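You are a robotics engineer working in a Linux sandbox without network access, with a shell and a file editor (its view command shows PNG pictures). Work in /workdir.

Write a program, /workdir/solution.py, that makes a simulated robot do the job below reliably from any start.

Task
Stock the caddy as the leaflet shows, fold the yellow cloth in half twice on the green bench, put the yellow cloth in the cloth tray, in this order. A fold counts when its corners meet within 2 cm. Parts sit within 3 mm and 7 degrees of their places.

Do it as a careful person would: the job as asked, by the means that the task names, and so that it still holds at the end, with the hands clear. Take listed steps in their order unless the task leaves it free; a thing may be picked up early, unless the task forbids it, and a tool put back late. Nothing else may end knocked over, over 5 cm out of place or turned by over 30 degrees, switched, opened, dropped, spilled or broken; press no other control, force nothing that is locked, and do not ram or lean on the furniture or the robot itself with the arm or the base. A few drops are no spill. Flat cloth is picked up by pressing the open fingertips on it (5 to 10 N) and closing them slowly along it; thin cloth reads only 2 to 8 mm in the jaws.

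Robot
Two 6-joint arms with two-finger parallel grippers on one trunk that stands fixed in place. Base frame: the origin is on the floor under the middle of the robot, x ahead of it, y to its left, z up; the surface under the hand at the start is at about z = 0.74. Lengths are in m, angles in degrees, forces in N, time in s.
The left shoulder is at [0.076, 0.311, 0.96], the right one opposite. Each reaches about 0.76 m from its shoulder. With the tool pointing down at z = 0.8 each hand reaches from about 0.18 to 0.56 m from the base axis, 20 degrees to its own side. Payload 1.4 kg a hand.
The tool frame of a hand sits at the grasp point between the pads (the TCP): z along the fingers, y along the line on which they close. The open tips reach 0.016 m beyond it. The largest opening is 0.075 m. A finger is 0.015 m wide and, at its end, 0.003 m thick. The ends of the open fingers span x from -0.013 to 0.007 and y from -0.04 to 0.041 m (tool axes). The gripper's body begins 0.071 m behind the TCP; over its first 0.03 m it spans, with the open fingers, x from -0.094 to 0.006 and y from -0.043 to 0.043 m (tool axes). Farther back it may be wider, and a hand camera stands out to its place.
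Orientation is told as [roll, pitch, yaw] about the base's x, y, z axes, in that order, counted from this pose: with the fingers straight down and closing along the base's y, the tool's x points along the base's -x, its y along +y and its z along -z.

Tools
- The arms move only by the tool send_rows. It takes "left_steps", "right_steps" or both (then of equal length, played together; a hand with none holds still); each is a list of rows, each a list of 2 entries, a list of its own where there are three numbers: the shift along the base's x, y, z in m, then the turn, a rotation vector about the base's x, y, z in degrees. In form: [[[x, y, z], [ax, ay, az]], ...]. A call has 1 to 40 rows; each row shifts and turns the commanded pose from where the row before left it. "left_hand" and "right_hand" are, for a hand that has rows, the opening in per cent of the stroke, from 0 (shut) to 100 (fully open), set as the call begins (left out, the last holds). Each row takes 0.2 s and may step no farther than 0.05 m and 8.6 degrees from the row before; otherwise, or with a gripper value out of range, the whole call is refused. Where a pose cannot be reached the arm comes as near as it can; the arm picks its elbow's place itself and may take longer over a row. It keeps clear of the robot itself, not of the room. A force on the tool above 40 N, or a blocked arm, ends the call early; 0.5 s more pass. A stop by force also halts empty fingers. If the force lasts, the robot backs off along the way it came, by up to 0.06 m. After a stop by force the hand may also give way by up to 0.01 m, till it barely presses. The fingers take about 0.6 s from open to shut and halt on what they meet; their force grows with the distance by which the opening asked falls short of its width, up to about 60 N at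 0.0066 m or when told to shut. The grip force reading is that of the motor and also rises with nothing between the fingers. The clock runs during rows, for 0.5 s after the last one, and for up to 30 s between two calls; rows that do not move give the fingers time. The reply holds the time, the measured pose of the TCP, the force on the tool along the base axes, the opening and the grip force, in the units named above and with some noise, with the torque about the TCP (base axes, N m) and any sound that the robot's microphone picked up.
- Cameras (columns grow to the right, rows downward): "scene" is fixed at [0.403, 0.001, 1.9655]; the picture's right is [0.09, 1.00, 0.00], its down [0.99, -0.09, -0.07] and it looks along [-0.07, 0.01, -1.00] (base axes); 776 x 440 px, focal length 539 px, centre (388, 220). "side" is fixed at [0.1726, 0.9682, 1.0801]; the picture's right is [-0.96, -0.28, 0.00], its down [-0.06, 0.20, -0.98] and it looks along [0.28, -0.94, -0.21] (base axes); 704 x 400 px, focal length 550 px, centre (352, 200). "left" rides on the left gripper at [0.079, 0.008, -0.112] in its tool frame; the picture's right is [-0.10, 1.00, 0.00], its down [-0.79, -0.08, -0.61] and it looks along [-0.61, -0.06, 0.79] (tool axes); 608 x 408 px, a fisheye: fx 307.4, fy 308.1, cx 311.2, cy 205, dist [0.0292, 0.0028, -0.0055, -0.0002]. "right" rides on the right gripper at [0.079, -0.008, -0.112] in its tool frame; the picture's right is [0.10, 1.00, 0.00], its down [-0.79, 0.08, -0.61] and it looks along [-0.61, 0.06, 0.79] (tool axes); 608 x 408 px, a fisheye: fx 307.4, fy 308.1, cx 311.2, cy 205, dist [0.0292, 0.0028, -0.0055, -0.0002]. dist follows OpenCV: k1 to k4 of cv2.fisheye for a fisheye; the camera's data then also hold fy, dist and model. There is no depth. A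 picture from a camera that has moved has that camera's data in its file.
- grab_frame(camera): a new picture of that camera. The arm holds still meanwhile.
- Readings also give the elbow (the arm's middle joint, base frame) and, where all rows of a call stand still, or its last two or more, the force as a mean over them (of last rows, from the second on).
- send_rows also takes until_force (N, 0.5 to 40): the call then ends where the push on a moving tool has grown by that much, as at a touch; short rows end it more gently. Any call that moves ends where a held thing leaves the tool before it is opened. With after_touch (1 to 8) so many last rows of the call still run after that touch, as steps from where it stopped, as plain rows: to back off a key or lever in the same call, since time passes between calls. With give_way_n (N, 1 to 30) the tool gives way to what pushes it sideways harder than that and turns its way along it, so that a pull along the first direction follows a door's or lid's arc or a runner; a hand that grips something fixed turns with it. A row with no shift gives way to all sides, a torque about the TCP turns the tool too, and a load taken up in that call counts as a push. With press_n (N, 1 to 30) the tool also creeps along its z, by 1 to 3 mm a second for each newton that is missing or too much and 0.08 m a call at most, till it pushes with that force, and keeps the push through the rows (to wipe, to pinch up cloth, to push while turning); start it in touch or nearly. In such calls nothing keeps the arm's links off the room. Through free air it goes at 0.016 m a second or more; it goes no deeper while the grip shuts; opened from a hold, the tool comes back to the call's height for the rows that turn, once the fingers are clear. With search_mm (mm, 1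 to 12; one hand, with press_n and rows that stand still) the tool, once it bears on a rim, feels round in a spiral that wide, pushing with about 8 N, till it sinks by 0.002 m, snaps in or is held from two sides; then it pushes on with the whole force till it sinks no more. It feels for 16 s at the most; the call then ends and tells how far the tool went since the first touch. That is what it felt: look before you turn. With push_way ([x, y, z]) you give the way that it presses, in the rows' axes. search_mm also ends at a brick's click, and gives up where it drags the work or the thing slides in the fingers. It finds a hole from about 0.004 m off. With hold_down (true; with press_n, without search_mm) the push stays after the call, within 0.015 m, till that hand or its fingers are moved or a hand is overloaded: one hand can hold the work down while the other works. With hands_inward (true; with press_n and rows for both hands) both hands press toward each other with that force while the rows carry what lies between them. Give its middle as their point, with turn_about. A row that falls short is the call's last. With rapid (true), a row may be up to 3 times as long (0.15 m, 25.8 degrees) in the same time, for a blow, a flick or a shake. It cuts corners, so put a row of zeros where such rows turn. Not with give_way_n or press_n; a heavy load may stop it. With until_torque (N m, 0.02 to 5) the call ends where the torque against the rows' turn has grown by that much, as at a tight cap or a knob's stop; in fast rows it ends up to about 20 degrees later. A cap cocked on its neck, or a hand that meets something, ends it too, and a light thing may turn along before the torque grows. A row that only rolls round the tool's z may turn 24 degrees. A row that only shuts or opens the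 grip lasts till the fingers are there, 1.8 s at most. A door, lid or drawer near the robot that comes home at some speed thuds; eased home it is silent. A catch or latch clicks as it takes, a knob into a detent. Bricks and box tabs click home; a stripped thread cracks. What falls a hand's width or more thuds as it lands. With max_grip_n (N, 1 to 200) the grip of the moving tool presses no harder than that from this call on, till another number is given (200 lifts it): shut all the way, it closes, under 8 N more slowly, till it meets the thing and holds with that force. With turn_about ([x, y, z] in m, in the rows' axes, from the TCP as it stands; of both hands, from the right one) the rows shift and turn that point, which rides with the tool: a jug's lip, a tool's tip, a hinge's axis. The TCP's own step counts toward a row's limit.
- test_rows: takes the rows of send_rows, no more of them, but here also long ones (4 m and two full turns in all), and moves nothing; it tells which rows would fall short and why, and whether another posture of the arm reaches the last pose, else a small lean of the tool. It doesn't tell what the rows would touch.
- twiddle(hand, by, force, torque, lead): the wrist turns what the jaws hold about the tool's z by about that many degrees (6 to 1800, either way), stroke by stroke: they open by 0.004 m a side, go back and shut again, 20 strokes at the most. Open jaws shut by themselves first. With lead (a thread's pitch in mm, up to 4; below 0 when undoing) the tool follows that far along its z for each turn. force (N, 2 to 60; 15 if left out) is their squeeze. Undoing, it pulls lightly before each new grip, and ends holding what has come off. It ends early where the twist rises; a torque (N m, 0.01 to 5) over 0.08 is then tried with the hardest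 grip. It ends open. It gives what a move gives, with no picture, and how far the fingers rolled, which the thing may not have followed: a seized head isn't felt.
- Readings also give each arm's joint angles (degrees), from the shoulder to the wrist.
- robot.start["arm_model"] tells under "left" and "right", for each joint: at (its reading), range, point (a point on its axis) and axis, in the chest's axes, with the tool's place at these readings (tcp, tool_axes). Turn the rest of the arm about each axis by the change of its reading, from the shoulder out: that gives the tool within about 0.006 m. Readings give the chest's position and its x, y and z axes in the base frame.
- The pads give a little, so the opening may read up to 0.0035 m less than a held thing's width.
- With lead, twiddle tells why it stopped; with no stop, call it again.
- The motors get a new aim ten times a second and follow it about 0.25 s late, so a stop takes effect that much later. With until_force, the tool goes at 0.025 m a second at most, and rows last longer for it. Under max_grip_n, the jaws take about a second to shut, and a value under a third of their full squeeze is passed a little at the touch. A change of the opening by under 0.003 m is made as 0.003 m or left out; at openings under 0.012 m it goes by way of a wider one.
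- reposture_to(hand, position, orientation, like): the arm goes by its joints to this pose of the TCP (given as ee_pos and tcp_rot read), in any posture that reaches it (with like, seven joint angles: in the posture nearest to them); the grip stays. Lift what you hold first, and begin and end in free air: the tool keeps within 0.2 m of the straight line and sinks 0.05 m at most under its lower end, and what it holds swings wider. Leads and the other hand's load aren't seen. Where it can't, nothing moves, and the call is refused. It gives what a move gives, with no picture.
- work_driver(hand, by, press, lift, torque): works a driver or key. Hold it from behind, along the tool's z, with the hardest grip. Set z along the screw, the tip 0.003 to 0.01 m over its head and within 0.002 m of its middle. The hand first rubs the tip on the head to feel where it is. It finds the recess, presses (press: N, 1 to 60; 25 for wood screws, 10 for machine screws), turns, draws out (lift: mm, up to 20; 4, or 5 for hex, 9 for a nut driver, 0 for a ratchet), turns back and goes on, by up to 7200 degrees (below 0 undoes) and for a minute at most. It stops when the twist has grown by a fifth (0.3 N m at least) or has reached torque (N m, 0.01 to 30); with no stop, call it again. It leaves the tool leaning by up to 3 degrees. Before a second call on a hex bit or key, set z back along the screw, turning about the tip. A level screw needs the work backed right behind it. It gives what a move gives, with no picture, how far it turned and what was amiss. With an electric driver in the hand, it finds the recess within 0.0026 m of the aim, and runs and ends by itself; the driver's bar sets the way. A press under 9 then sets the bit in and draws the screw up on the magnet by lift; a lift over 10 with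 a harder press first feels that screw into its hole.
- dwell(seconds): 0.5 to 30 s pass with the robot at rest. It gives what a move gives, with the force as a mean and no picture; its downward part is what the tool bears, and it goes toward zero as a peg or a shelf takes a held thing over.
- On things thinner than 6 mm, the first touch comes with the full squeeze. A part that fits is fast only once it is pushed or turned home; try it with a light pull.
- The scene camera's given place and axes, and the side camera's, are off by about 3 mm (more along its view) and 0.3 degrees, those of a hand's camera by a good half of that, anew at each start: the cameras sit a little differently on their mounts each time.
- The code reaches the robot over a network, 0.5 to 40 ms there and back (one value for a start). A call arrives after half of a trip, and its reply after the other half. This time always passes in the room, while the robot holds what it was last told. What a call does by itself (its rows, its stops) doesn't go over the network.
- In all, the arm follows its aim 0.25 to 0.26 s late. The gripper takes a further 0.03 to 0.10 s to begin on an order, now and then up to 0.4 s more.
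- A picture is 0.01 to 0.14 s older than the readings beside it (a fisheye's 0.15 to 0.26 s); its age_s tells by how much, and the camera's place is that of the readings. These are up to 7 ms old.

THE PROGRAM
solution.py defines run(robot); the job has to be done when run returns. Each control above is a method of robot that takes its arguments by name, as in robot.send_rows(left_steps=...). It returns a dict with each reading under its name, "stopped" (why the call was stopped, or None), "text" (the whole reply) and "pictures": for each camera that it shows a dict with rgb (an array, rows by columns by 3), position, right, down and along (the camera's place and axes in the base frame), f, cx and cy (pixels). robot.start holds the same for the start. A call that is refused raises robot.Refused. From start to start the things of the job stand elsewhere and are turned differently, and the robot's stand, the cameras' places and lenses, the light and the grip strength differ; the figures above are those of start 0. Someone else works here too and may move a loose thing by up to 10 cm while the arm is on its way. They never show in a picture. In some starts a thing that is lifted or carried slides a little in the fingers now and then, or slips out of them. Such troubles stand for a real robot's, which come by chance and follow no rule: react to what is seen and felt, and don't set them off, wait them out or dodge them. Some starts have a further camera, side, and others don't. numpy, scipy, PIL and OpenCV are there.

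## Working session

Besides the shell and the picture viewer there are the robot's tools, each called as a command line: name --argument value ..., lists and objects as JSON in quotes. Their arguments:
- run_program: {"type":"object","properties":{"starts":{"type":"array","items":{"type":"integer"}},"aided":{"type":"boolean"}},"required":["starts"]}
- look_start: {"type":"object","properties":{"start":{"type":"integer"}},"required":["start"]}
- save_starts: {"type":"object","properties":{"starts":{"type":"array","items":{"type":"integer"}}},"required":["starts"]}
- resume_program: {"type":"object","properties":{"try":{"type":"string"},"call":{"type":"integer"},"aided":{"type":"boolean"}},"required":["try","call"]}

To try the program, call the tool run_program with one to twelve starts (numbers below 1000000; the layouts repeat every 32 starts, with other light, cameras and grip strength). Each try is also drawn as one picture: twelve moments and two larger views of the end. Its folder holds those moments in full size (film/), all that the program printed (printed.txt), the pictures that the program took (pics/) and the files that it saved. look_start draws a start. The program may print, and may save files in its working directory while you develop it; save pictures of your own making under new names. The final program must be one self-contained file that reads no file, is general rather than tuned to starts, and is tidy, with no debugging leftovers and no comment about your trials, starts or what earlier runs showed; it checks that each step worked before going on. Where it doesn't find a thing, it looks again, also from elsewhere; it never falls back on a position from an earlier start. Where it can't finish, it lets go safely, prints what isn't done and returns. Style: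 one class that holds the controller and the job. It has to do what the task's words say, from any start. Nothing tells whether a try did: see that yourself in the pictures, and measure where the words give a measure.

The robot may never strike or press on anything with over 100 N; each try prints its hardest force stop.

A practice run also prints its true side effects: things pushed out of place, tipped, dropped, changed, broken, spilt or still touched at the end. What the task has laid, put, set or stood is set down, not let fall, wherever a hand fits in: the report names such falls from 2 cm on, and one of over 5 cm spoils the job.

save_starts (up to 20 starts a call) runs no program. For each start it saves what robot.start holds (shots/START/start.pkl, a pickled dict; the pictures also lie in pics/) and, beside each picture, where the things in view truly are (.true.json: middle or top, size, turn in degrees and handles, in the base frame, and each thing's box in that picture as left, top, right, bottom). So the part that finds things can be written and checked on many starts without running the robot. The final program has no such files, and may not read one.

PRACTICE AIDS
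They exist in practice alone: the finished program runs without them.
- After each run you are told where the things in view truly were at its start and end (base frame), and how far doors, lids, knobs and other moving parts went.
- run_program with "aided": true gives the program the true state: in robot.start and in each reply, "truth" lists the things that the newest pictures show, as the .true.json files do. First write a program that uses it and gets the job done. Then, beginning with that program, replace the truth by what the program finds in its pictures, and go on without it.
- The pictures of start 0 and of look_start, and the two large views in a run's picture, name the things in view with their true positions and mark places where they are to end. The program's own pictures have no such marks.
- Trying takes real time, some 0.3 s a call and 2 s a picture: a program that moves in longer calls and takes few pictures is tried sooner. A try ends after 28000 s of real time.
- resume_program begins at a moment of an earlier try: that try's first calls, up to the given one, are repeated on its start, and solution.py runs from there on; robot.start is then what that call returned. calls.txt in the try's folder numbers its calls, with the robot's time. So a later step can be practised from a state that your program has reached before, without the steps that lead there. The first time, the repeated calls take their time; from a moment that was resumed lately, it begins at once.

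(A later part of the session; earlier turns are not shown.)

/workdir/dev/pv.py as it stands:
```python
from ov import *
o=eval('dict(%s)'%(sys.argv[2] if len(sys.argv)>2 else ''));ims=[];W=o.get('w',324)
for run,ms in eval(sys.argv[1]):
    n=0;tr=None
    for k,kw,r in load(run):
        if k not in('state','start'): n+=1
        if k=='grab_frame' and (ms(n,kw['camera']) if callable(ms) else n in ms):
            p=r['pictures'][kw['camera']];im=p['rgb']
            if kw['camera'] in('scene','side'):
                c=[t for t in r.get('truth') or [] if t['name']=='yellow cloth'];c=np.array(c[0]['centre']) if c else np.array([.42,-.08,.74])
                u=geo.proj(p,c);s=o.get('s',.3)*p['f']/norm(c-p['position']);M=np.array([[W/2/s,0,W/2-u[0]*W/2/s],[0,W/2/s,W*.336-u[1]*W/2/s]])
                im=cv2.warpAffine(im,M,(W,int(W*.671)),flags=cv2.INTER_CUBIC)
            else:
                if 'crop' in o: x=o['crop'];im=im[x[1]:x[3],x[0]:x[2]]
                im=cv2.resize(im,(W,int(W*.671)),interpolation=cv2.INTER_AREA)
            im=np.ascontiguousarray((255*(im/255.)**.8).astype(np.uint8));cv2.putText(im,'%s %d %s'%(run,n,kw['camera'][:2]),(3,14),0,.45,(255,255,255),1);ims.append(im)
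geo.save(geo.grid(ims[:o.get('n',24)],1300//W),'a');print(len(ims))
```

run_program --starts '[7,39,29,61,3,35,26,58,10,42,19,51]' --aided true

```text
start 7: the program ran to its end; ended at 158 s after 95 calls; force stops 0; side effects: none; picture: runs/020_start7/film.png
truly, at the start (base frame, m): caddy middle [0.574, 0.314, 0.757], turned 98.0 degrees; blue tissue pack middle [0.458, 0.481, 0.775], turned 38.0 degrees; red air blower middle [0.371, 0.548, 0.797], turned 51.0 degrees; dropper bottle middle [0.38, 0.383, 0.787], turned 57.0 degrees; purple inspection torch middle [0.302, 0.396, 0.775], turned -173.0 degrees; swab tube middle [0.286, 0.45, 0.779], turned 27.0 degrees; finger cot jar middle [0.385, 0.454, 0.77], turned -137.0 degrees; yellow cloth middle [0.488, 0.025, 0.742], its own corners [[0.329, 0.161, 0.741], [0.353, -0.134, 0.741], [0.646, -0.095, 0.741], [0.625, 0.171, 0.741]], 95% lying open; green bench top [0.63, 0.05, 0.74], turned 90.0 degrees; cloth tray top [0.421, -0.315, 0.744], turned 101.0 degrees; cloth tray middle [0.421, -0.315, 0.751], turned -79.0 degrees
truly, at the end (base frame, m): caddy middle [0.574, 0.314, 0.757], turned 98.0 degrees; blue tissue pack middle [0.458, 0.481, 0.775], turned 38.0 degrees; red air blower middle [0.371, 0.548, 0.797], turned 51.0 degrees; dropper bottle middle [0.38, 0.383, 0.787], turned 57.0 degrees; purple inspection torch middle [0.302, 0.396, 0.775], turned -173.0 degrees; swab tube middle [0.286, 0.45, 0.779], turned 27.0 degrees; finger cot jar middle [0.385, 0.454, 0.77], turned -137.0 degrees; yellow cloth middle [0.44, -0.254, 0.755], its own corners [[0.49, -0.348, 0.753], [0.462, -0.311, 0.755], [0.509, -0.347, 0.746], [0.5, -0.115, 0.741]], 30% lying open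; green bench top [0.63, 0.05, 0.74], turned 90.0 degrees; cloth tray top [0.421, -0.315, 0.744], turned 101.0 degrees; cloth tray middle [0.421, -0.315, 0.751], turned -79.0 degrees
{}
FOLD1 [-15, -6] [-55, 33]
FOLD2 [[-10, -46], [-36, -31], [21, -68], [26, 144]] 212
TRAY [[0, -68], [-28, -31], [19, -67], [10, 165]] 234

start 39: the program ran to its end; ended at 160 s after 94 calls; force stops 0; side effects: none; picture: runs/020_start39/film.png
truly, at the start (base frame, m): caddy middle [0.574, 0.314, 0.757], turned 98.0 degrees; blue tissue pack middle [0.458, 0.481, 0.775], turned 38.0 degrees; red air blower middle [0.371, 0.548, 0.797], turned 51.0 degrees; dropper bottle middle [0.38, 0.383, 0.787], turned 57.0 degrees; purple inspection torch middle [0.302, 0.396, 0.775], turned -173.0 degrees; swab tube middle [0.286, 0.45, 0.779], turned 27.0 degrees; finger cot jar middle [0.385, 0.454, 0.77], turned -137.0 degrees; yellow cloth middle [0.488, 0.025, 0.742], its own corners [[0.329, 0.161, 0.741], [0.353, -0.134, 0.741], [0.646, -0.095, 0.741], [0.625, 0.171, 0.741]], 95% lying open; green bench top [0.63, 0.05, 0.74], turned 90.0 degrees; cloth tray top [0.421, -0.315, 0.744], turned 101.0 degrees; cloth tray middle [0.421, -0.315, 0.751], turned -79.0 degrees
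truly, at the end (base frame, m): caddy middle [0.574, 0.314, 0.757], turned 98.0 degrees; blue tissue pack middle [0.458, 0.481, 0.775], turned 38.0 degrees; red air blower middle [0.371, 0.548, 0.797], turned 51.0 degrees; dropper bottle middle [0.38, 0.383, 0.787], turned 57.0 degrees; purple inspection torch middle [0.302, 0.396, 0.775], turned -173.0 degrees; swab tube middle [0.286, 0.45, 0.779], turned 27.0 degrees; finger cot jar middle [0.385, 0.454, 0.77], turned -137.0 degrees; yellow cloth middle [0.439, -0.249, 0.754], its own corners [[0.481, -0.352, 0.771], [0.51, -0.366, 0.75], [0.556, -0.194, 0.741], [0.453, -0.119, 0.741]], 39% lying open; green bench top [0.63, 0.05, 0.74], turned 90.0 degrees; cloth tray top [0.421, -0.315, 0.744], turned 101.0 degrees; cloth tray middle [0.421, -0.315, 0.751], turned -79.0 degrees
{'roll': (0, 20, 0)}
FOLD1 [-10, -10] [-9, 7]
FOLD2 [[-16, -36], [-6, -57], [0, -65], [21, 157]] 223
TRAY [[-19, -94], [10, -108], [56, 64], [-47, 139]] 254

start 29: the program ran to its end; ended at 163 s after 95 calls; force stops 0; side effects: none; picture: runs/020_start29/film.png
truly, at the start (base frame, m): caddy middle [0.534, 0.373, 0.757], turned -53.0 degrees; blue tissue pack middle [0.345, 0.459, 0.775], turned 62.0 degrees; red air blower middle [0.509, 0.14, 0.797], turned 52.0 degrees; dropper bottle middle [0.343, 0.284, 0.787], turned 119.0 degrees; purple inspection torch middle [0.33, 0.197, 0.775], turned -144.0 degrees; swab tube middle [0.423, 0.214, 0.779], turned 150.0 degrees; finger cot jar middle [0.249, 0.204, 0.77], turned 116.0 degrees; yellow cloth middle [0.425, -0.063, 0.742], its own corners [[0.256, 0.06, 0.741], [0.303, -0.232, 0.741], [0.592, -0.171, 0.741], [0.551, 0.093, 0.741]], 95%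 lying open; green bench top [0.63, -0.05, 0.74], turned 90.0 degrees; cloth tray top [0.536, -0.376, 0.744], turned 111.0 degrees; red grating case middle [0.4, 0.91, 0.749], turned -98.0 degrees
truly, at the end (base frame, m): caddy middle [0.534, 0.373, 0.757], turned -53.0 degrees; blue tissue pack middle [0.345, 0.459, 0.775], turned 62.0 degrees; red air blower middle [0.509, 0.14, 0.797], turned 52.0 degrees; dropper bottle middle [0.343, 0.284, 0.787], turned 119.0 degrees; purple inspection torch middle [0.33, 0.197, 0.775], turned -144.0 degrees; swab tube middle [0.423, 0.214, 0.779], turned 150.0 degrees; finger cot jar middle [0.249, 0.204, 0.77], turned 116.0 degrees; yellow cloth middle [0.55, -0.335, 0.753], its own corners [[0.629, -0.401, 0.745], [0.58, -0.365, 0.746], [0.635, -0.232, 0.751], [0.633, -0.392, 0.754]], 33% lying open; green bench top [0.63, -0.05, 0.74], turned 90.0 degrees; cloth tray top [0.536, -0.376, 0.744], turned 111.0 degrees; cloth tray middle [0.536, -0.376, 0.751], turned -69.0 degrees
{'roll': (30, 45, 0), 'low': (0.014, 0.018, 0.012)}
FOLD1 [-7, -7] [-13, 0]
FOLD2 [[-2, -2], [0, -2], [10, 0], [-6, 4]] 28
TRAY [[10, -54], [-39, -18], [16, 116], [14, -44]] 169

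start 61: the program ran to its end; ended at 68 s after 37 calls; force stops 0; side effects: ck cloth is still touched; picture: runs/020_start61/film.png
truly, at the start (base frame, m): caddy middle [0.534, 0.373, 0.757], turned -53.0 degrees; blue tissue pack middle [0.345, 0.459, 0.775], turned 62.0 degrees; red air blower middle [0.509, 0.14, 0.797], turned 52.0 degrees; dropper bottle middle [0.343, 0.284, 0.787], turned 119.0 degrees; purple inspection torch middle [0.33, 0.197, 0.775], turned -144.0 degrees; swab tube middle [0.423, 0.214, 0.779], turned 150.0 degrees; finger cot jar middle [0.249, 0.204, 0.77], turned 116.0 degrees; yellow cloth middle [0.425, -0.063, 0.742], its own corners [[0.256, 0.06, 0.741], [0.303, -0.232, 0.741], [0.592, -0.171, 0.741], [0.551, 0.093, 0.741]], 95% lying open; green bench top [0.63, -0.05, 0.74], turned 90.0 degrees; cloth tray top [0.536, -0.376, 0.744], turned 111.0 degrees; cloth tray middle [0.536, -0.376, 0.751], turned -69.0 degrees
truly, at the end (base frame, m): caddy middle [0.534, 0.373, 0.757], turned -53.0 degrees; blue tissue pack middle [0.345, 0.459, 0.775], turned 62.0 degrees; red air blower middle [0.509, 0.14, 0.797], turned 52.0 degrees; dropper bottle middle [0.343, 0.284, 0.787], turned 119.0 degrees; purple inspection torch middle [0.33, 0.197, 0.775], turned -144.0 degrees; swab tube middle [0.423, 0.214, 0.779], turned 150.0 degrees; finger cot jar middle [0.249, 0.204, 0.77], turned 116.0 degrees; yellow cloth middle [0.377, -0.048, 0.748], its own corners [[0.355, 0.08, 0.796], [0.41, -0.189, 0.787], [0.48, -0.19, 0.741], [0.465, 0.107, 0.741]], 59% lying open; green bench top [0.63, -0.05, 0.74], turned 90.0 degrees; cloth tray top [0.536, -0.376, 0.744], turned 111.0 degrees; cloth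 tray middle [0.536, -0.376, 0.751], turned -69.0 degrees; caddy leaflet middle [0.772, 0.23, 0.873], turned -93.0 degrees
{'p': (0.025, 0.03, 0.03)}
EXC RuntimeError('the cloth has been moved')

start 3: the program ran to its end; ended at 124 s after 72 calls; force stops 0; side effects: none; picture: runs/020_start3/film.png
truly, at the start (base frame, m): caddy middle [0.551, 0.327, 0.757], turned 92.0 degrees; blue tissue pack middle [0.369, 0.578, 0.775], turned -3.0 degrees; red air blower middle [0.496, 0.544, 0.797], turned -48.0 degrees; dropper bottle middle [0.377, 0.332, 0.787], turned 12.0 degrees; purple inspection torch middle [0.445, 0.308, 0.775], turned 104.0 degrees; swab tube middle [0.417, 0.39, 0.779], turned 87.0 degrees; finger cot jar middle [0.325, 0.434, 0.77], turned 38.0 degrees; yellow cloth middle [0.471, 0.031, 0.742], its own corners [[0.326, 0.181, 0.741], [0.321, -0.115, 0.741], [0.617, -0.104, 0.741], [0.622, 0.163, 0.741]], 95% lying open; green bench top [0.68, 0.05, 0.74], turned 90.0 degrees; cloth tray top [0.537, -0.242, 0.744], turned 102.0 degrees; cloth tray middle [0.537, -0.242, 0.751], turned -78.0 degrees
truly, at the end (base frame, m): caddy middle [0.551, 0.327, 0.757], turned 92.0 degrees; blue tissue pack middle [0.369, 0.578, 0.775], turned -3.0 degrees; red air blower middle [0.496, 0.544, 0.797], turned -48.0 degrees; dropper bottle middle [0.377, 0.332, 0.787], turned 12.0 degrees; purple inspection torch middle [0.445, 0.308, 0.775], turned 104.0 degrees; swab tube middle [0.417, 0.39, 0.779], turned 87.0 degrees; finger cot jar middle [0.325, 0.434, 0.77], turned 38.0 degrees; yellow cloth middle [0.428, 0.09, 0.747], its own corners [[0.483, 0.177, 0.749], [0.485, 0.132, 0.77], [0.476, 0.12, 0.787],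 [0.489, 0.171, 0.741]], 27% lying open; green bench top [0.68, 0.05, 0.74], turned 90.0 degrees; cloth tray top [0.537, -0.242, 0.744], turned 102.0 degrees
{'rel': (0.05, 0.05, 0.03), 'low': (0.012, 0.02, 0.012), 'sweep': ((0.03, 0.02), (0.03, 0.02), (0, 0.01))}
FOLD1 [-11, -1] [-3, 10]
FOLD2 [[0, 27], [2, -18], [-7, -30], [6, 21]] 70
EXC RuntimeError('there is no way to the tray')

start 35: the program ran to its end; ended at 64 s after 33 calls; force stops 0; side effects: ck cloth is still touched; picture: runs/020_start35/film.png
truly, at the start (base frame, m): caddy middle [0.551, 0.327, 0.757], turned 92.0 degrees; blue tissue pack middle [0.369, 0.579, 0.775], turned -3.0 degrees; red air blower middle [0.496, 0.544, 0.797], turned -48.0 degrees; dropper bottle middle [0.377, 0.333, 0.787], turned 12.0 degrees; purple inspection torch middle [0.444, 0.308, 0.775], turned 104.0 degrees; swab tube middle [0.417, 0.39, 0.779], turned 87.0 degrees; finger cot jar middle [0.325, 0.434, 0.77], turned 38.0 degrees; yellow cloth middle [0.471, 0.031, 0.742], its own corners [[0.326, 0.182, 0.741], [0.321, -0.114, 0.741], [0.617, -0.104, 0.741], [0.622, 0.163, 0.741]], 95% lying open; green bench top [0.68, 0.05, 0.74], turned 90.0 degrees; cloth tray top [0.537, -0.241, 0.744], turned 102.0 degrees; cloth tray middle [0.537, -0.241, 0.751], turned -78.0 degrees
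truly, at the end (base frame, m): caddy middle [0.551, 0.327, 0.757], turned 92.0 degrees; blue tissue pack middle [0.369, 0.579, 0.775], turned -3.0 degrees; red air blower middle [0.496, 0.544, 0.797], turned -48.0 degrees; dropper bottle middle [0.377, 0.333, 0.787], turned 12.0 degrees; purple inspection torch middle [0.444, 0.308, 0.775], turned 104.0 degrees; swab tube middle [0.417, 0.39, 0.779], turned 87.0 degrees; finger cot jar middle [0.325, 0.434, 0.77], turned 38.0 degrees; yellow cloth middle [0.389, 0.036, 0.762], its own corners [[0.332, 0.179, 0.846], [0.343, -0.112, 0.821], [0.509, -0.106, 0.741], [0.498, 0.191, 0.741]], 63% lying open; green bench top [0.68, 0.05, 0.74], turned 90.0 degrees; cloth tray top [0.537, -0.241, 0.744], turned 102.0 degrees; cloth tray middle [0.537, -0.241, 0.751], turned -78.0 degrees
{'rel': (0.015, 0.02, 0.03), 'sweep': ((0.06, 0.005), (0.06, 0.005), (0, 0.01))}
EXC RuntimeError('the cloth has been moved')

start 26: the program ran to its end; ended at 165 s after 95 calls; force stops 0; side effects: none; picture: runs/020_start26/film.png
truly, at the start (base frame, m): caddy middle [0.504, 0.213, 0.757], turned -114.0 degrees; blue tissue pack middle [0.373, 0.302, 0.775], turned 168.0 degrees; red air blower middle [0.433, 0.499, 0.797], turned -83.0 degrees; dropper bottle middle [0.304, 0.25, 0.787], turned 143.0 degrees; purple inspection torch middle [0.32, 0.43, 0.775], turned -65.0 degrees; swab tube middle [0.527, 0.37, 0.779], turned -106.0 degrees; finger cot jar middle [0.291, 0.146, 0.77], turned -176.0 degrees; yellow cloth middle [0.488, -0.074, 0.742], its own corners [[0.318, 0.048, 0.741], [0.367, -0.244, 0.741], [0.655, -0.181, 0.741], [0.613, 0.083, 0.741]], 95% lying open; green bench top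 [0.63, -0.05, 0.74], turned 90.0 degrees; cloth tray top [0.424, -0.403, 0.744], turned 93.0 degrees; caddy leaflet middle [0.73, 0.203, 0.873], turned -88.0 degrees
truly, at the end (base frame, m): caddy middle [0.504, 0.213, 0.757], turned -114.0 degrees; blue tissue pack middle [0.373, 0.302, 0.775], turned 168.0 degrees; red air blower middle [0.433, 0.499, 0.797], turned -83.0 degrees; dropper bottle middle [0.304, 0.25, 0.787], turned 143.0 degrees; purple inspection torch middle [0.32, 0.43, 0.775], turned -65.0 degrees; swab tube middle [0.527, 0.37, 0.779], turned -106.0 degrees; finger cot jar middle [0.291, 0.146, 0.77], turned -176.0 degrees; yellow cloth middle [0.437, -0.302, 0.753], its own corners [[0.479, -0.436, 0.746], [0.388, -0.288, 0.751], [0.386, -0.294, 0.743], [0.521, -0.428, 0.755]], 37% lying open; green bench top [0.63, -0.05, 0.74], turned 90.0 degrees; cloth tray top [0.424, -0.403, 0.744], turned 93.0 degrees; cloth tray middle [0.424, -0.403, 0.751], turned -87.0 degrees
{'off': (0, 0.075, 0.03), 'p': (0.04, 0.05, 0.05)}
FOLD1 [-27, -2] [-26, 2]
FOLD2 [[-10, -3], [-12, -8], [-4, -14], [24, 25]] 51
TRAY [[36, -74], [-56, 74], [-58, 68], [78, -66]] 193

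start 58: the program ran to its end; ended at 160 s after 95 calls; force stops 0; side effects: none; picture: runs/020_start58/film.png
truly, at the start (base frame, m): caddy middle [0.504, 0.213, 0.757], turned -114.0 degrees; blue tissue pack middle [0.373, 0.302, 0.775], turned 168.0 degrees; red air blower middle [0.433, 0.5, 0.797], turned -83.0 degrees; dropper bottle middle [0.304, 0.25, 0.787], turned 143.0 degrees; purple inspection torch middle [0.319, 0.43, 0.775], turned -65.0 degrees; swab tube middle [0.527, 0.371, 0.779], turned -106.0 degrees; finger cot jar middle [0.291, 0.146, 0.77], turned -176.0 degrees; yellow cloth middle [0.488, -0.074, 0.742], its own corners [[0.318, 0.048, 0.741], [0.367, -0.244, 0.741], [0.655, -0.18, 0.741], [0.612, 0.083, 0.741]], 95% lying open; green bench top [0.63, -0.05, 0.74], turned 90.0 degrees; cloth tray top [0.424, -0.403, 0.744], turned 93.0 degrees; caddy leaflet middle [0.73, 0.203, 0.873], turned -88.0 degrees
truly, at the end (base frame, m): caddy middle [0.504, 0.213, 0.757], turned -114.0 degrees; blue tissue pack middle [0.373, 0.302, 0.775], turned 168.0 degrees; red air blower middle [0.433, 0.5, 0.797], turned -83.0 degrees; dropper bottle middle [0.304, 0.25, 0.787], turned 143.0 degrees; purple inspection torch middle [0.319, 0.43, 0.775], turned -65.0 degrees; swab tube middle [0.527, 0.371, 0.779], turned -106.0 degrees; finger cot jar middle [0.291, 0.146, 0.77], turned -176.0 degrees; yellow cloth middle [0.43, -0.343, 0.754], its own corners [[0.497, -0.445, 0.75], [0.5, -0.45, 0.745], [0.532, -0.269, 0.752], [0.515, -0.282, 0.766]], 34% lying open; green bench top [0.63, -0.05, 0.74], turned 90.0 degrees; cloth tray top [0.424, -0.403, 0.744], turned 93.0 degrees; cloth tray middle [0.424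, -0.403, 0.751], turned -87.0 degrees
{'off': (0, 0.045, 0.06)}
FOLD1 [-12, -8] [-9, 0]
FOLD2 [[0, 1], [-2, -7], [4, -7], [-1, 12]] 30
TRAY [[-14, -84], [-11, -88], [21, 92], [4, 80]] 184

start 10: the program ran to its end; ended at 167 s after 94 calls; force stops 0; side effects: none; picture: runs/020_start10/film.png
truly, at the start (base frame, m): caddy middle [0.67, 0.238, 0.757], turned 75.0 degrees; blue tissue pack middle [0.498, 0.405, 0.775], turned -140.0 degrees; red air blower middle [0.507, 0.227, 0.797], turned 137.0 degrees; dropper bottle middle [0.409, 0.38, 0.787], turned 135.0 degrees; purple inspection torch middle [0.526, 0.155, 0.775], turned -29.0 degrees; swab tube middle [0.462, 0.164, 0.779], turned -123.0 degrees; finger cot jar middle [0.405, 0.234, 0.77], turned 8.0 degrees; yellow cloth middle [0.601, -0.083, 0.742], its own corners [[0.459, 0.07, 0.741], [0.449, -0.226, 0.741], [0.744, -0.221, 0.741], [0.754, 0.046, 0.741]], 94% lying open; green bench top [0.73, -0.05, 0.74], turned 90.0 degrees; cloth tray top [0.573, -0.418, 0.744], turned 97.0 degrees
truly, at the end (base frame, m): caddy middle [0.67, 0.238, 0.757], turned 75.0 degrees; blue tissue pack middle [0.498, 0.405, 0.775], turned -140.0 degrees; red air blower middle [0.507, 0.227, 0.797], turned 137.0 degrees; dropper bottle middle [0.409, 0.38, 0.787], turned 135.0 degrees; purple inspection torch middle [0.526, 0.155, 0.775], turned -29.0 degrees; swab tube middle [0.462, 0.164, 0.779], turned -123.0 degrees; finger cot jar middle [0.405, 0.234, 0.77], turned 8.0 degrees; yellow cloth middle [0.598, -0.381, 0.758], its own corners [[0.631, -0.487, 0.756], [0.627, -0.491, 0.747], [0.541, -0.311, 0.742], [0.642, -0.48, 0.754]], 28% lying open; green bench top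 [0.73, -0.05, 0.74], turned 90.0 degrees; cloth tray top [0.573, -0.418, 0.744], turned 97.0 degrees; cloth tray middle [0.573, -0.418, 0.751], turned -83.0 degrees
{'roll': (0, 35, 0), 'sweep': ((0.035, 0.012), (0.05, 0.012), (0, 0.01))}
FOLD1 [-13, 1] [-2, 4]
FOLD2 [[4, 2], [-6, -4], [-6, -8], [8, 10]] 30
TRAY [[21, -45], [17, -49], [-69, 131], [32, -38]] 200

start 42: the program ran to its end; ended at 168 s after 94 calls; force stops 0; side effects: none; picture: runs/020_start42/film.png
truly, at the start (base frame, m): caddy middle [0.67, 0.238, 0.757], turned 75.0 degrees; blue tissue pack middle [0.497, 0.405, 0.775], turned -139.0 degrees; red air blower middle [0.507, 0.227, 0.797], turned 137.0 degrees; dropper bottle middle [0.408, 0.38, 0.787], turned 135.0 degrees; purple inspection torch middle [0.526, 0.155, 0.775], turned -29.0 degrees; swab tube middle [0.462, 0.164, 0.779], turned -123.0 degrees; finger cot jar middle [0.405, 0.234, 0.77], turned 8.0 degrees; yellow cloth middle [0.601, -0.083, 0.742], its own corners [[0.459, 0.07, 0.741], [0.449, -0.225, 0.741], [0.744, -0.22, 0.741], [0.754, 0.046, 0.741]], 94% lying open; green bench top [0.73, -0.05, 0.74], turned 90.0 degrees; cloth tray top [0.573, -0.418, 0.744], turned 97.0 degrees
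truly, at the end (base frame, m): caddy middle [0.67, 0.238, 0.757], turned 75.0 degrees; blue tissue pack middle [0.497, 0.405, 0.775], turned -139.0 degrees; red air blower middle [0.507, 0.227, 0.797], turned 137.0 degrees; dropper bottle middle [0.408, 0.38, 0.787], turned 135.0 degrees; purple inspection torch middle [0.526, 0.155, 0.775], turned -29.0 degrees; swab tube middle [0.462, 0.164, 0.779], turned -123.0 degrees; finger cot jar middle [0.405, 0.234, 0.77], turned 8.0 degrees; yellow cloth middle [0.592, -0.398, 0.75], its own corners [[0.628, -0.475, 0.753], [0.637, -0.474, 0.748], [0.679, -0.46, 0.755], [0.633, -0.465, 0.778]], 28% lying open; green bench top [0.73, -0.05, 0.74], turned 90.0 degrees; cloth tray top [0.573, -0.418, 0.744], turned 97.0 degrees; cloth tray middle [0.573, -0.418, 0.751], turned -83.0 degrees
{'roll': (-10, 35, 0), 'sweep': ((0.04, 0.008), (0.07, 0.02), (0.03, 0.01))}
FOLD1 [-16, -1] [-18, 0]
FOLD2 [[-12, 2], [6, -6], [15, -11], [-8, 15]] 40
TRAY [[-16, -6], [-7, -6], [35, 8], [-11, 4]] 53

start 19: the program ran to its end; ended at 89 s after 47 calls; force stops 0; side effects: none; picture: runs/020_start19/film.png
truly, at the start (base frame, m): caddy middle [0.698, 0.357, 0.757], turned -88.0 degrees; blue tissue pack middle [0.523, 0.41, 0.775], turned -113.0 degrees; red air blower middle [0.421, 0.367, 0.797], turned 42.0 degrees; dropper bottle middle [0.451, 0.275, 0.787], turned -1.0 degrees; purple inspection torch middle [0.411, 0.49, 0.775], turned 164.0 degrees; swab tube middle [0.499, 0.317, 0.779], turned 59.0 degrees; finger cot jar middle [0.585, 0.281, 0.77], turned 53.0 degrees; yellow cloth middle [0.593, 0.027, 0.742], its own corners [[0.424, 0.15, 0.741], [0.471, -0.142, 0.741], [0.76, -0.081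, 0.741], [0.718, 0.183, 0.741]], 95% lying open; green bench top [0.73, 0.05, 0.74], turned 90.0 degrees; cloth tray top [0.532, -0.316, 0.744], turned 75.0 degrees
truly, at the end (base frame, m): caddy middle [0.698, 0.357, 0.757], turned -88.0 degrees; blue tissue pack middle [0.523, 0.41, 0.775], turned -113.0 degrees; red air blower middle [0.421, 0.367, 0.797], turned 42.0 degrees; dropper bottle middle [0.451, 0.275, 0.787], turned -1.0 degrees; purple inspection torch middle [0.411, 0.49, 0.775], turned 164.0 degrees; swab tube middle [0.499, 0.317, 0.779], turned 59.0 degrees; finger cot jar middle [0.585, 0.281, 0.77], turned 53.0 degrees; yellow cloth middle [0.468, -0.002, 0.742], its own corners [[0.54, 0.132, 0.754], [0.521, -0.149, 0.757], [0.537, -0.15, 0.741], [0.542, 0.148, 0.741]], 52% lying open; green bench top [0.73, 0.05, 0.74], turned 90.0 degrees; cloth tray top [0.532, -0.316, 0.744], turned 75.0 degrees; cloth tray middle [0.532, -0.316, 0.751], turned -105.0 degrees
{'roll': (0, 25, 0), 'rel': (0.075, 0.06, 0.05), 'sweep': ((0, 0.01), (0.03, 0.02), (0, 0.01))}
FOLD1 [-2, -16] [-16, 1]
EXC RuntimeError('there is no room to fold the cloth')

start 51: the program ran to its end; ended at 94 s after 49 calls; force stops 0; side effects: none; picture: runs/020_start51/film.png
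truly, at the start (base frame, m): caddy middle [0.698, 0.357, 0.757], turned -88.0 degrees; blue tissue pack middle [0.523, 0.41, 0.775], turned -113.0 degrees; red air blower middle [0.421, 0.367, 0.797], turned 42.0 degrees; dropper bottle middle [0.451, 0.275, 0.787], turned -1.0 degrees; purple inspection torch middle [0.411, 0.49, 0.775], turned 164.0 degrees; swab tube middle [0.499, 0.317, 0.779], turned 59.0 degrees; finger cot jar middle [0.585, 0.281, 0.77], turned 53.0 degrees; yellow cloth middle [0.593, 0.027, 0.742], its own corners [[0.424, 0.15, 0.741], [0.471, -0.142, 0.741], [0.76, -0.081, 0.741], [0.718, 0.183, 0.741]], 95% lying open; green bench top [0.73, 0.05, 0.74], turned 90.0 degrees; cloth tray top [0.532, -0.316, 0.744], turned 75.0 degrees; cloth tray middle [0.532, -0.316, 0.751], turned -105.0 degrees
truly, at the end (base frame, m): caddy middle [0.698, 0.357, 0.757], turned -88.0 degrees; blue tissue pack middle [0.523, 0.41, 0.775], turned -113.0 degrees; red air blower middle [0.421, 0.367, 0.797], turned 42.0 degrees; dropper bottle middle [0.451, 0.275, 0.787], turned -1.0 degrees; purple inspection torch middle [0.411, 0.49, 0.775], turned 164.0 degrees; swab tube middle [0.499, 0.317, 0.779], turned 59.0 degrees; finger cot jar middle [0.585, 0.281, 0.77], turned 53.0 degrees; yellow cloth middle [0.469, -0.021, 0.743], its own corners [[0.545, 0.111, 0.751], [0.511, -0.166, 0.759], [0.534, -0.172, 0.741], [0.553, 0.126, 0.741]], 52% lying open; green bench top [0.73, 0.05, 0.74], turned 90.0 degrees; cloth tray top [0.532, -0.316, 0.744], turned 75.0 degrees; cloth tray middle [0.532, -0.316, 0.751], turned -105.0 degrees
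{'roll': (0, 35, 0), 'p': (0.03, 0.035, 0.035)}
FOLD1 [-8, -15] [-23, 6]
EXC RuntimeError('there is no room to fold the cloth')
```

```bash
cd /workdir; cat > dev/sm.sh <<'E'
#!/bin/bash
r=$1; pat=$2; shift; shift
for s in "$@"; do echo == $s; grep -E "PRINT \{|$pat" /workdir/runs/0${r}_start$s/log.txt | sed 's/CLOTH //; s/, /,/g; s/ open .*//; s/  */ /g' | cut -c1-125; done
E
chmod +x dev/sm.sh; dev/sm.sh 20 "CLOTH (pinched|apex|laid|opened|swept|FOLD|TRAY|lifted)|PINCH|PLAN|SIGHT" 29 58
```

```text
== 29
PRINT {'roll': (30,45,0),'low': (0.014,0.018,0.012)}
[19 40] PLAN1 5.304048878469296 [406.7 -65.6 740. ] 4.0 [11,27]
[23 52] SIGHT left [1 0 1 1] [-4.5 -4.6 -5.2 -0.8] [244.9 54.9 269.1 -99.4]
[24 52] SIGHT right [1 1 0 0] [ 1.7 0.3 3.7 -2.7] [ 272.2 -74.6 299. -235.6]
[26 54] SIGHT left [1 0 1 1] [ 0.1 -0.9 0.4 0.1] [ 244.9 54. 270. -103.1]
[27 54] SIGHT right [1 1 0 0] [ 0.1 0. 0. -1.7] [ 272.9 -77.8 299. -237.3]
[30 62] PINCH left soft 2.8 firm 2.2 [-1.6 1.5 11.4] right soft 2.4 firm 1.8 [-2.3 0.4 9.8]
[31 62] pinched [[274,60,741],[322,-225,742],[583,-186,741],[538,104,741]] top 0.754
[33 69] lifted [[279,70,832],[296,-219,837],[440,-220,741],[431,77,741]] top 0.845
[34 69] SIGHT left [1 1 1 0] [23.5 1.8 23.9 -8. ] [431.2 -75.7 419.1 73.9]
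[35 69] SIGHT right [1 0 0 1] [ 14.6 -10.6 31.1 2.4] [ 432.9 -223.7 436.9 -51.2]
[35 69] apex [[279,70,831],[296,-219,837],[440,-220,741],[431,77,741]] top 0.845
[37 71] SIGHT left [1 1 0 0] [0. 0. 0.6 0.3] [432. -85.5 419.7 74.3]
[38 71] SIGHT right [1 0 0 1] [ 2.3 -0.3 2.3 -0.1] [ 435.2 -224. 438.9 -63.8]
[38 71] apex [[353,66,793],[360,-216,796],[440,-220,741],[431,77,741]] top 0.806
[41 73] laid [[400,72,754],[405,-218,753],[440,-220,741],[432,78,741]] top 0.766
[43 75] opened [[407,64,769],[421,-215,762],[441,-220,741],[432,77,741]] top 0.769
[45 78] swept [[425,70,758],[428,-220,751],[441,-220,741],[432,77,741]] top 0.758
[49 90] FOLD1 [[425,70,758],[428,-220,751],[441,-220,741],[432,77,741]] top 0.758
[49 90] PLAN2 0.483217958005885 right 2 0
[52 97] SIGHT right [1 0 0 1] [ 0.6 -2.4 0.2 -4. ] [431.8 73.6 283.8 65.7]
[54 99] SIGHT right [1 0 0 1] [ 4.5 -0.6 0. -0.8] [436.2 73. 284.3 65. ]
[57 107] PINCH right soft 8.8 firm 5.2 [-4.2 -4.9 7.7]
[58 107] pinched [[426,77,757],[428,-207,751],[441,-208,741],[421,80,748]] top 0.757
[60 113] lifted [[432,-84,849],[428,-207,751],[441,-207,741],[427,-77,845]] top 0.851
[61 113] SIGHT right [1 1 0 1] [25.6 10. -3.2 10.1] [ 317. -215.6 435.8 -210.3]
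[61 113] apex [[432,-84,849],[428,-207,751],[441,-207,741],[427,-77,845]] top 0.851
[63 115] SIGHT right [1 1 0 0] [-0.1 1.4 -0.3 0.3] [ 288.2 -215.5 435.5 -210. ]
[63 115] apex [[429,-128,808],[428,-207,751],[441,-207,741],[424,-119,805]] top 0.814
[66 117] laid [[431,-174,773],[431,-207,748],[442,-207,741],[425,-165,772]] top 0.78
[68 119] opened [[430,-204,764],[431,-207,748],[442,-207,741],[427,-201,767]] top 0.769
[70 121] swept [[430,-208,755],[432,-208,748],[442,-207,741],[426,-203,764]] top 0.767
[73 126] FOLD2 [[430,-208,755],[432,-208,748],[442,-207,741],[426,-203,764]] top 0.767
[73 126] PLAN3 1.2127780785582876 3 90 20
[76 131] SIGHT right [1 1 0 0] [ 0.3 -5.2 -0.8 -1.4] [ 284.1 -221.9 437.5 -209.3]
[78 133] SIGHT right [1 1 0 0] [-0.1 1.7 6.8 0.3] [ 283.1 -220.3 444.4 -209. ]
[81 141] PINCH right soft 4.4 firm 3.6 [-1.8 -1.2 7.8]
[82 141] pinched [[439,-210,755],[437,-215,746],[448,-211,742],[440,-192,771]] top 0.786
[84 145] lifted [[434,-188,927],[405,-194,873],[491,-240,746],[440,-174,933]] top 0.935
[88 153] laid [[620,-399,772],[581,-366,746],[636,-231,752],[620,-380,784]] top 0.785
[90 156] opened [[629,-400,751],[581,-365,746],[635,-232,751],[632,-391,758]] top 0.778
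[92 157] swept [[629,-400,752],[581,-365,746],[635,-232,751],[632,-391,758]] top 0.778
[95 163] TRAY [[629,-401,745],[580,-365,746],[635,-232,751],[633,-392,754]] top 0.774
== 58
PRINT {'off': (0,0.045,0.06)}
[20 44] PLAN1 1.842015309157365 [434.5 -61.5 740. ] 4.0 [11,11]
[24 55] SIGHT left [1 0 1 1] [ 2.2 -10.9 -0.1 -0. ] [ 320.6 37.6 345.2 -109.2]
[25 55] SIGHT right [1 1 0 1] [ 4.6 1.6 4.9 -0.2] [ 345.8 -83.9 373. -243.4]
[27 57] SIGHT left [1 0 1 1] [ 0.2 -0.8 -1.1 -0.2] [ 320.8 36.8 345.9 -120.3]
[28 57] SIGHT right [1 1 1 0] [1.3 0.2 1.5 1.2] [ 347.5 -85.4 374.5 -242.2]
[31 66] PINCH left soft 2.6 firm 2.6 [-1.3 0.5 12.5] right soft 2.6 firm 1.7 [-0.6 -0.2 6.3]
[32 66] pinched [[336,47,741],[386,-236,747],[649,-193,741],[600,94,741]] top 0.755
[34 72] lifted [[291,80,830],[313,-214,839],[460,-210,741],[448,86,741]] top 0.844
[35 72] SIGHT left [1 1 1 0] [ 31.3 2.7 30.7 -11.4] [466.9 -70.8 452.7 74.6]
[36 72] SIGHT right [1 0 0 1] [12.5 -2.2 22.8 1.9] [ 459.5 -211.1 456.3 -47.6]
[36 72] apex [[291,80,830],[313,-214,839],[460,-210,741],[448,86,741]] top 0.844
[38 75] SIGHT left [1 1 0 0] [-5.7 -0.6 -4. 14.3] [462.5 -85.2 448.7 88.9]
[39 75] SIGHT right [1 0 0 1] [0.7 1.1 3.1 0.1] [ 460.2 -210. 459.5 -51.1]
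[39 75] apex [[370,73,791],[377,-212,799],[460,-210,741],[448,86,741]] top 0.805
[42 77] laid [[415,83,752],[425,-209,755],[460,-210,741],[448,87,741]] top 0.766
[44 78] opened [[418,74,765],[440,-206,764],[460,-211,741],[448,86,741]] top 0.765
[46 80] swept [[436,78,758],[451,-211,749],[460,-211,741],[448,86,741]] top 0.758
[49 91] FOLD1 [[436,78,758],[451,-211,749],[460,-211,741],[448,86,741]] top 0.758
[49 91] PLAN2 0.7641288124548149 right 2 10
[52 98] SIGHT right [1 0 0 1] [-5.3 0.5 0.1 -1.4] [449.1 87.1 305.6 75.7]
[54 100] SIGHT right [1 0 0 1] [ 5.9 0.4 -0.2 2.1] [455. 87.5 300.2 77.4]
[57 109] PINCH right soft 6.8 firm 4.3 [-1.8 -1. 8.3]
[58 109] pinched [[447,72,757],[452,-196,748],[461,-197,741],[445,77,745]] top 0.761
[60 115] lifted [[450,-85,850],[452,-195,748],[461,-196,741],[449,-76,841]] top 0.85
[61 115] SIGHT right [1 1 0 0] [-1.2 17. -6.6 17.8] [ 316.5 -203.1 460. -191.7]
[61 115] apex [[450,-85,850],[452,-195,748],[461,-196,741],[449,-76,841]] top 0.85
[63 117] SIGHT right [1 1 0 0] [-0.3 4. 2.6 2.1] [ 310.9 -199.5 462.6 -189.5]
[63 117] apex [[450,-118,811],[452,-195,748],[461,-196,741],[449,-108,803]] top 0.811
[66 119] laid [[454,-163,770],[453,-198,746],[461,-199,741],[453,-152,763]] top 0.77
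[68 120] opened [[454,-176,768],[454,-200,745],[461,-200,741],[453,-168,771]] top 0.771
[70 122] swept [[454,-208,752],[452,-216,743],[458,-216,741],[453,-197,764]] top 0.773
[73 127] FOLD2 [[454,-208,752],[452,-216,743],[458,-216,741],[453,-197,764]] top 0.774
[73 127] PLAN3 0.43366567614647666 3 90 10
[76 132] SIGHT right [1 1 0 0] [-0. -1.2 -0.5 -1.2] [ 312.6 -211.2 458.3 -212.3]
[78 133] SIGHT right [1 1 1 0] [ 0. 1.7 -1.7 -0.4] [ 312.1 -209.5 456.6 -212.7]
[81 141] PINCH right soft 22.6 firm 6.0 [-0.3 -1.2 10. ]
[82 141] pinched [[456,-205,758],[447,-216,742],[458,-215,741],[451,-193,770]] top 0.784
[84 145] lifted [[455,-176,918],[451,-191,915],[492,-217,741],[479,-195,755]] top 0.93
[88 153] laid [[497,-433,767],[488,-449,746],[532,-268,753],[515,-282,767]] top 0.778
[90 154] opened [[497,-445,750],[499,-450,745],[532,-269,752],[515,-282,766]] top 0.781
[92 156] swept [[497,-445,751],[499,-450,745],[532,-269,752],[515,-282,766]] top 0.783
[95 160] TRAY [[497,-445,750],[500,-450,745],[532,-269,752],[515,-282,766]] top 0.778
```

```bash
cd /workdir/dev; python pv.py "[('20:29',lambda n,c:n>=31)]" "w=324,s=.2,n=32"
```

```text
31
```

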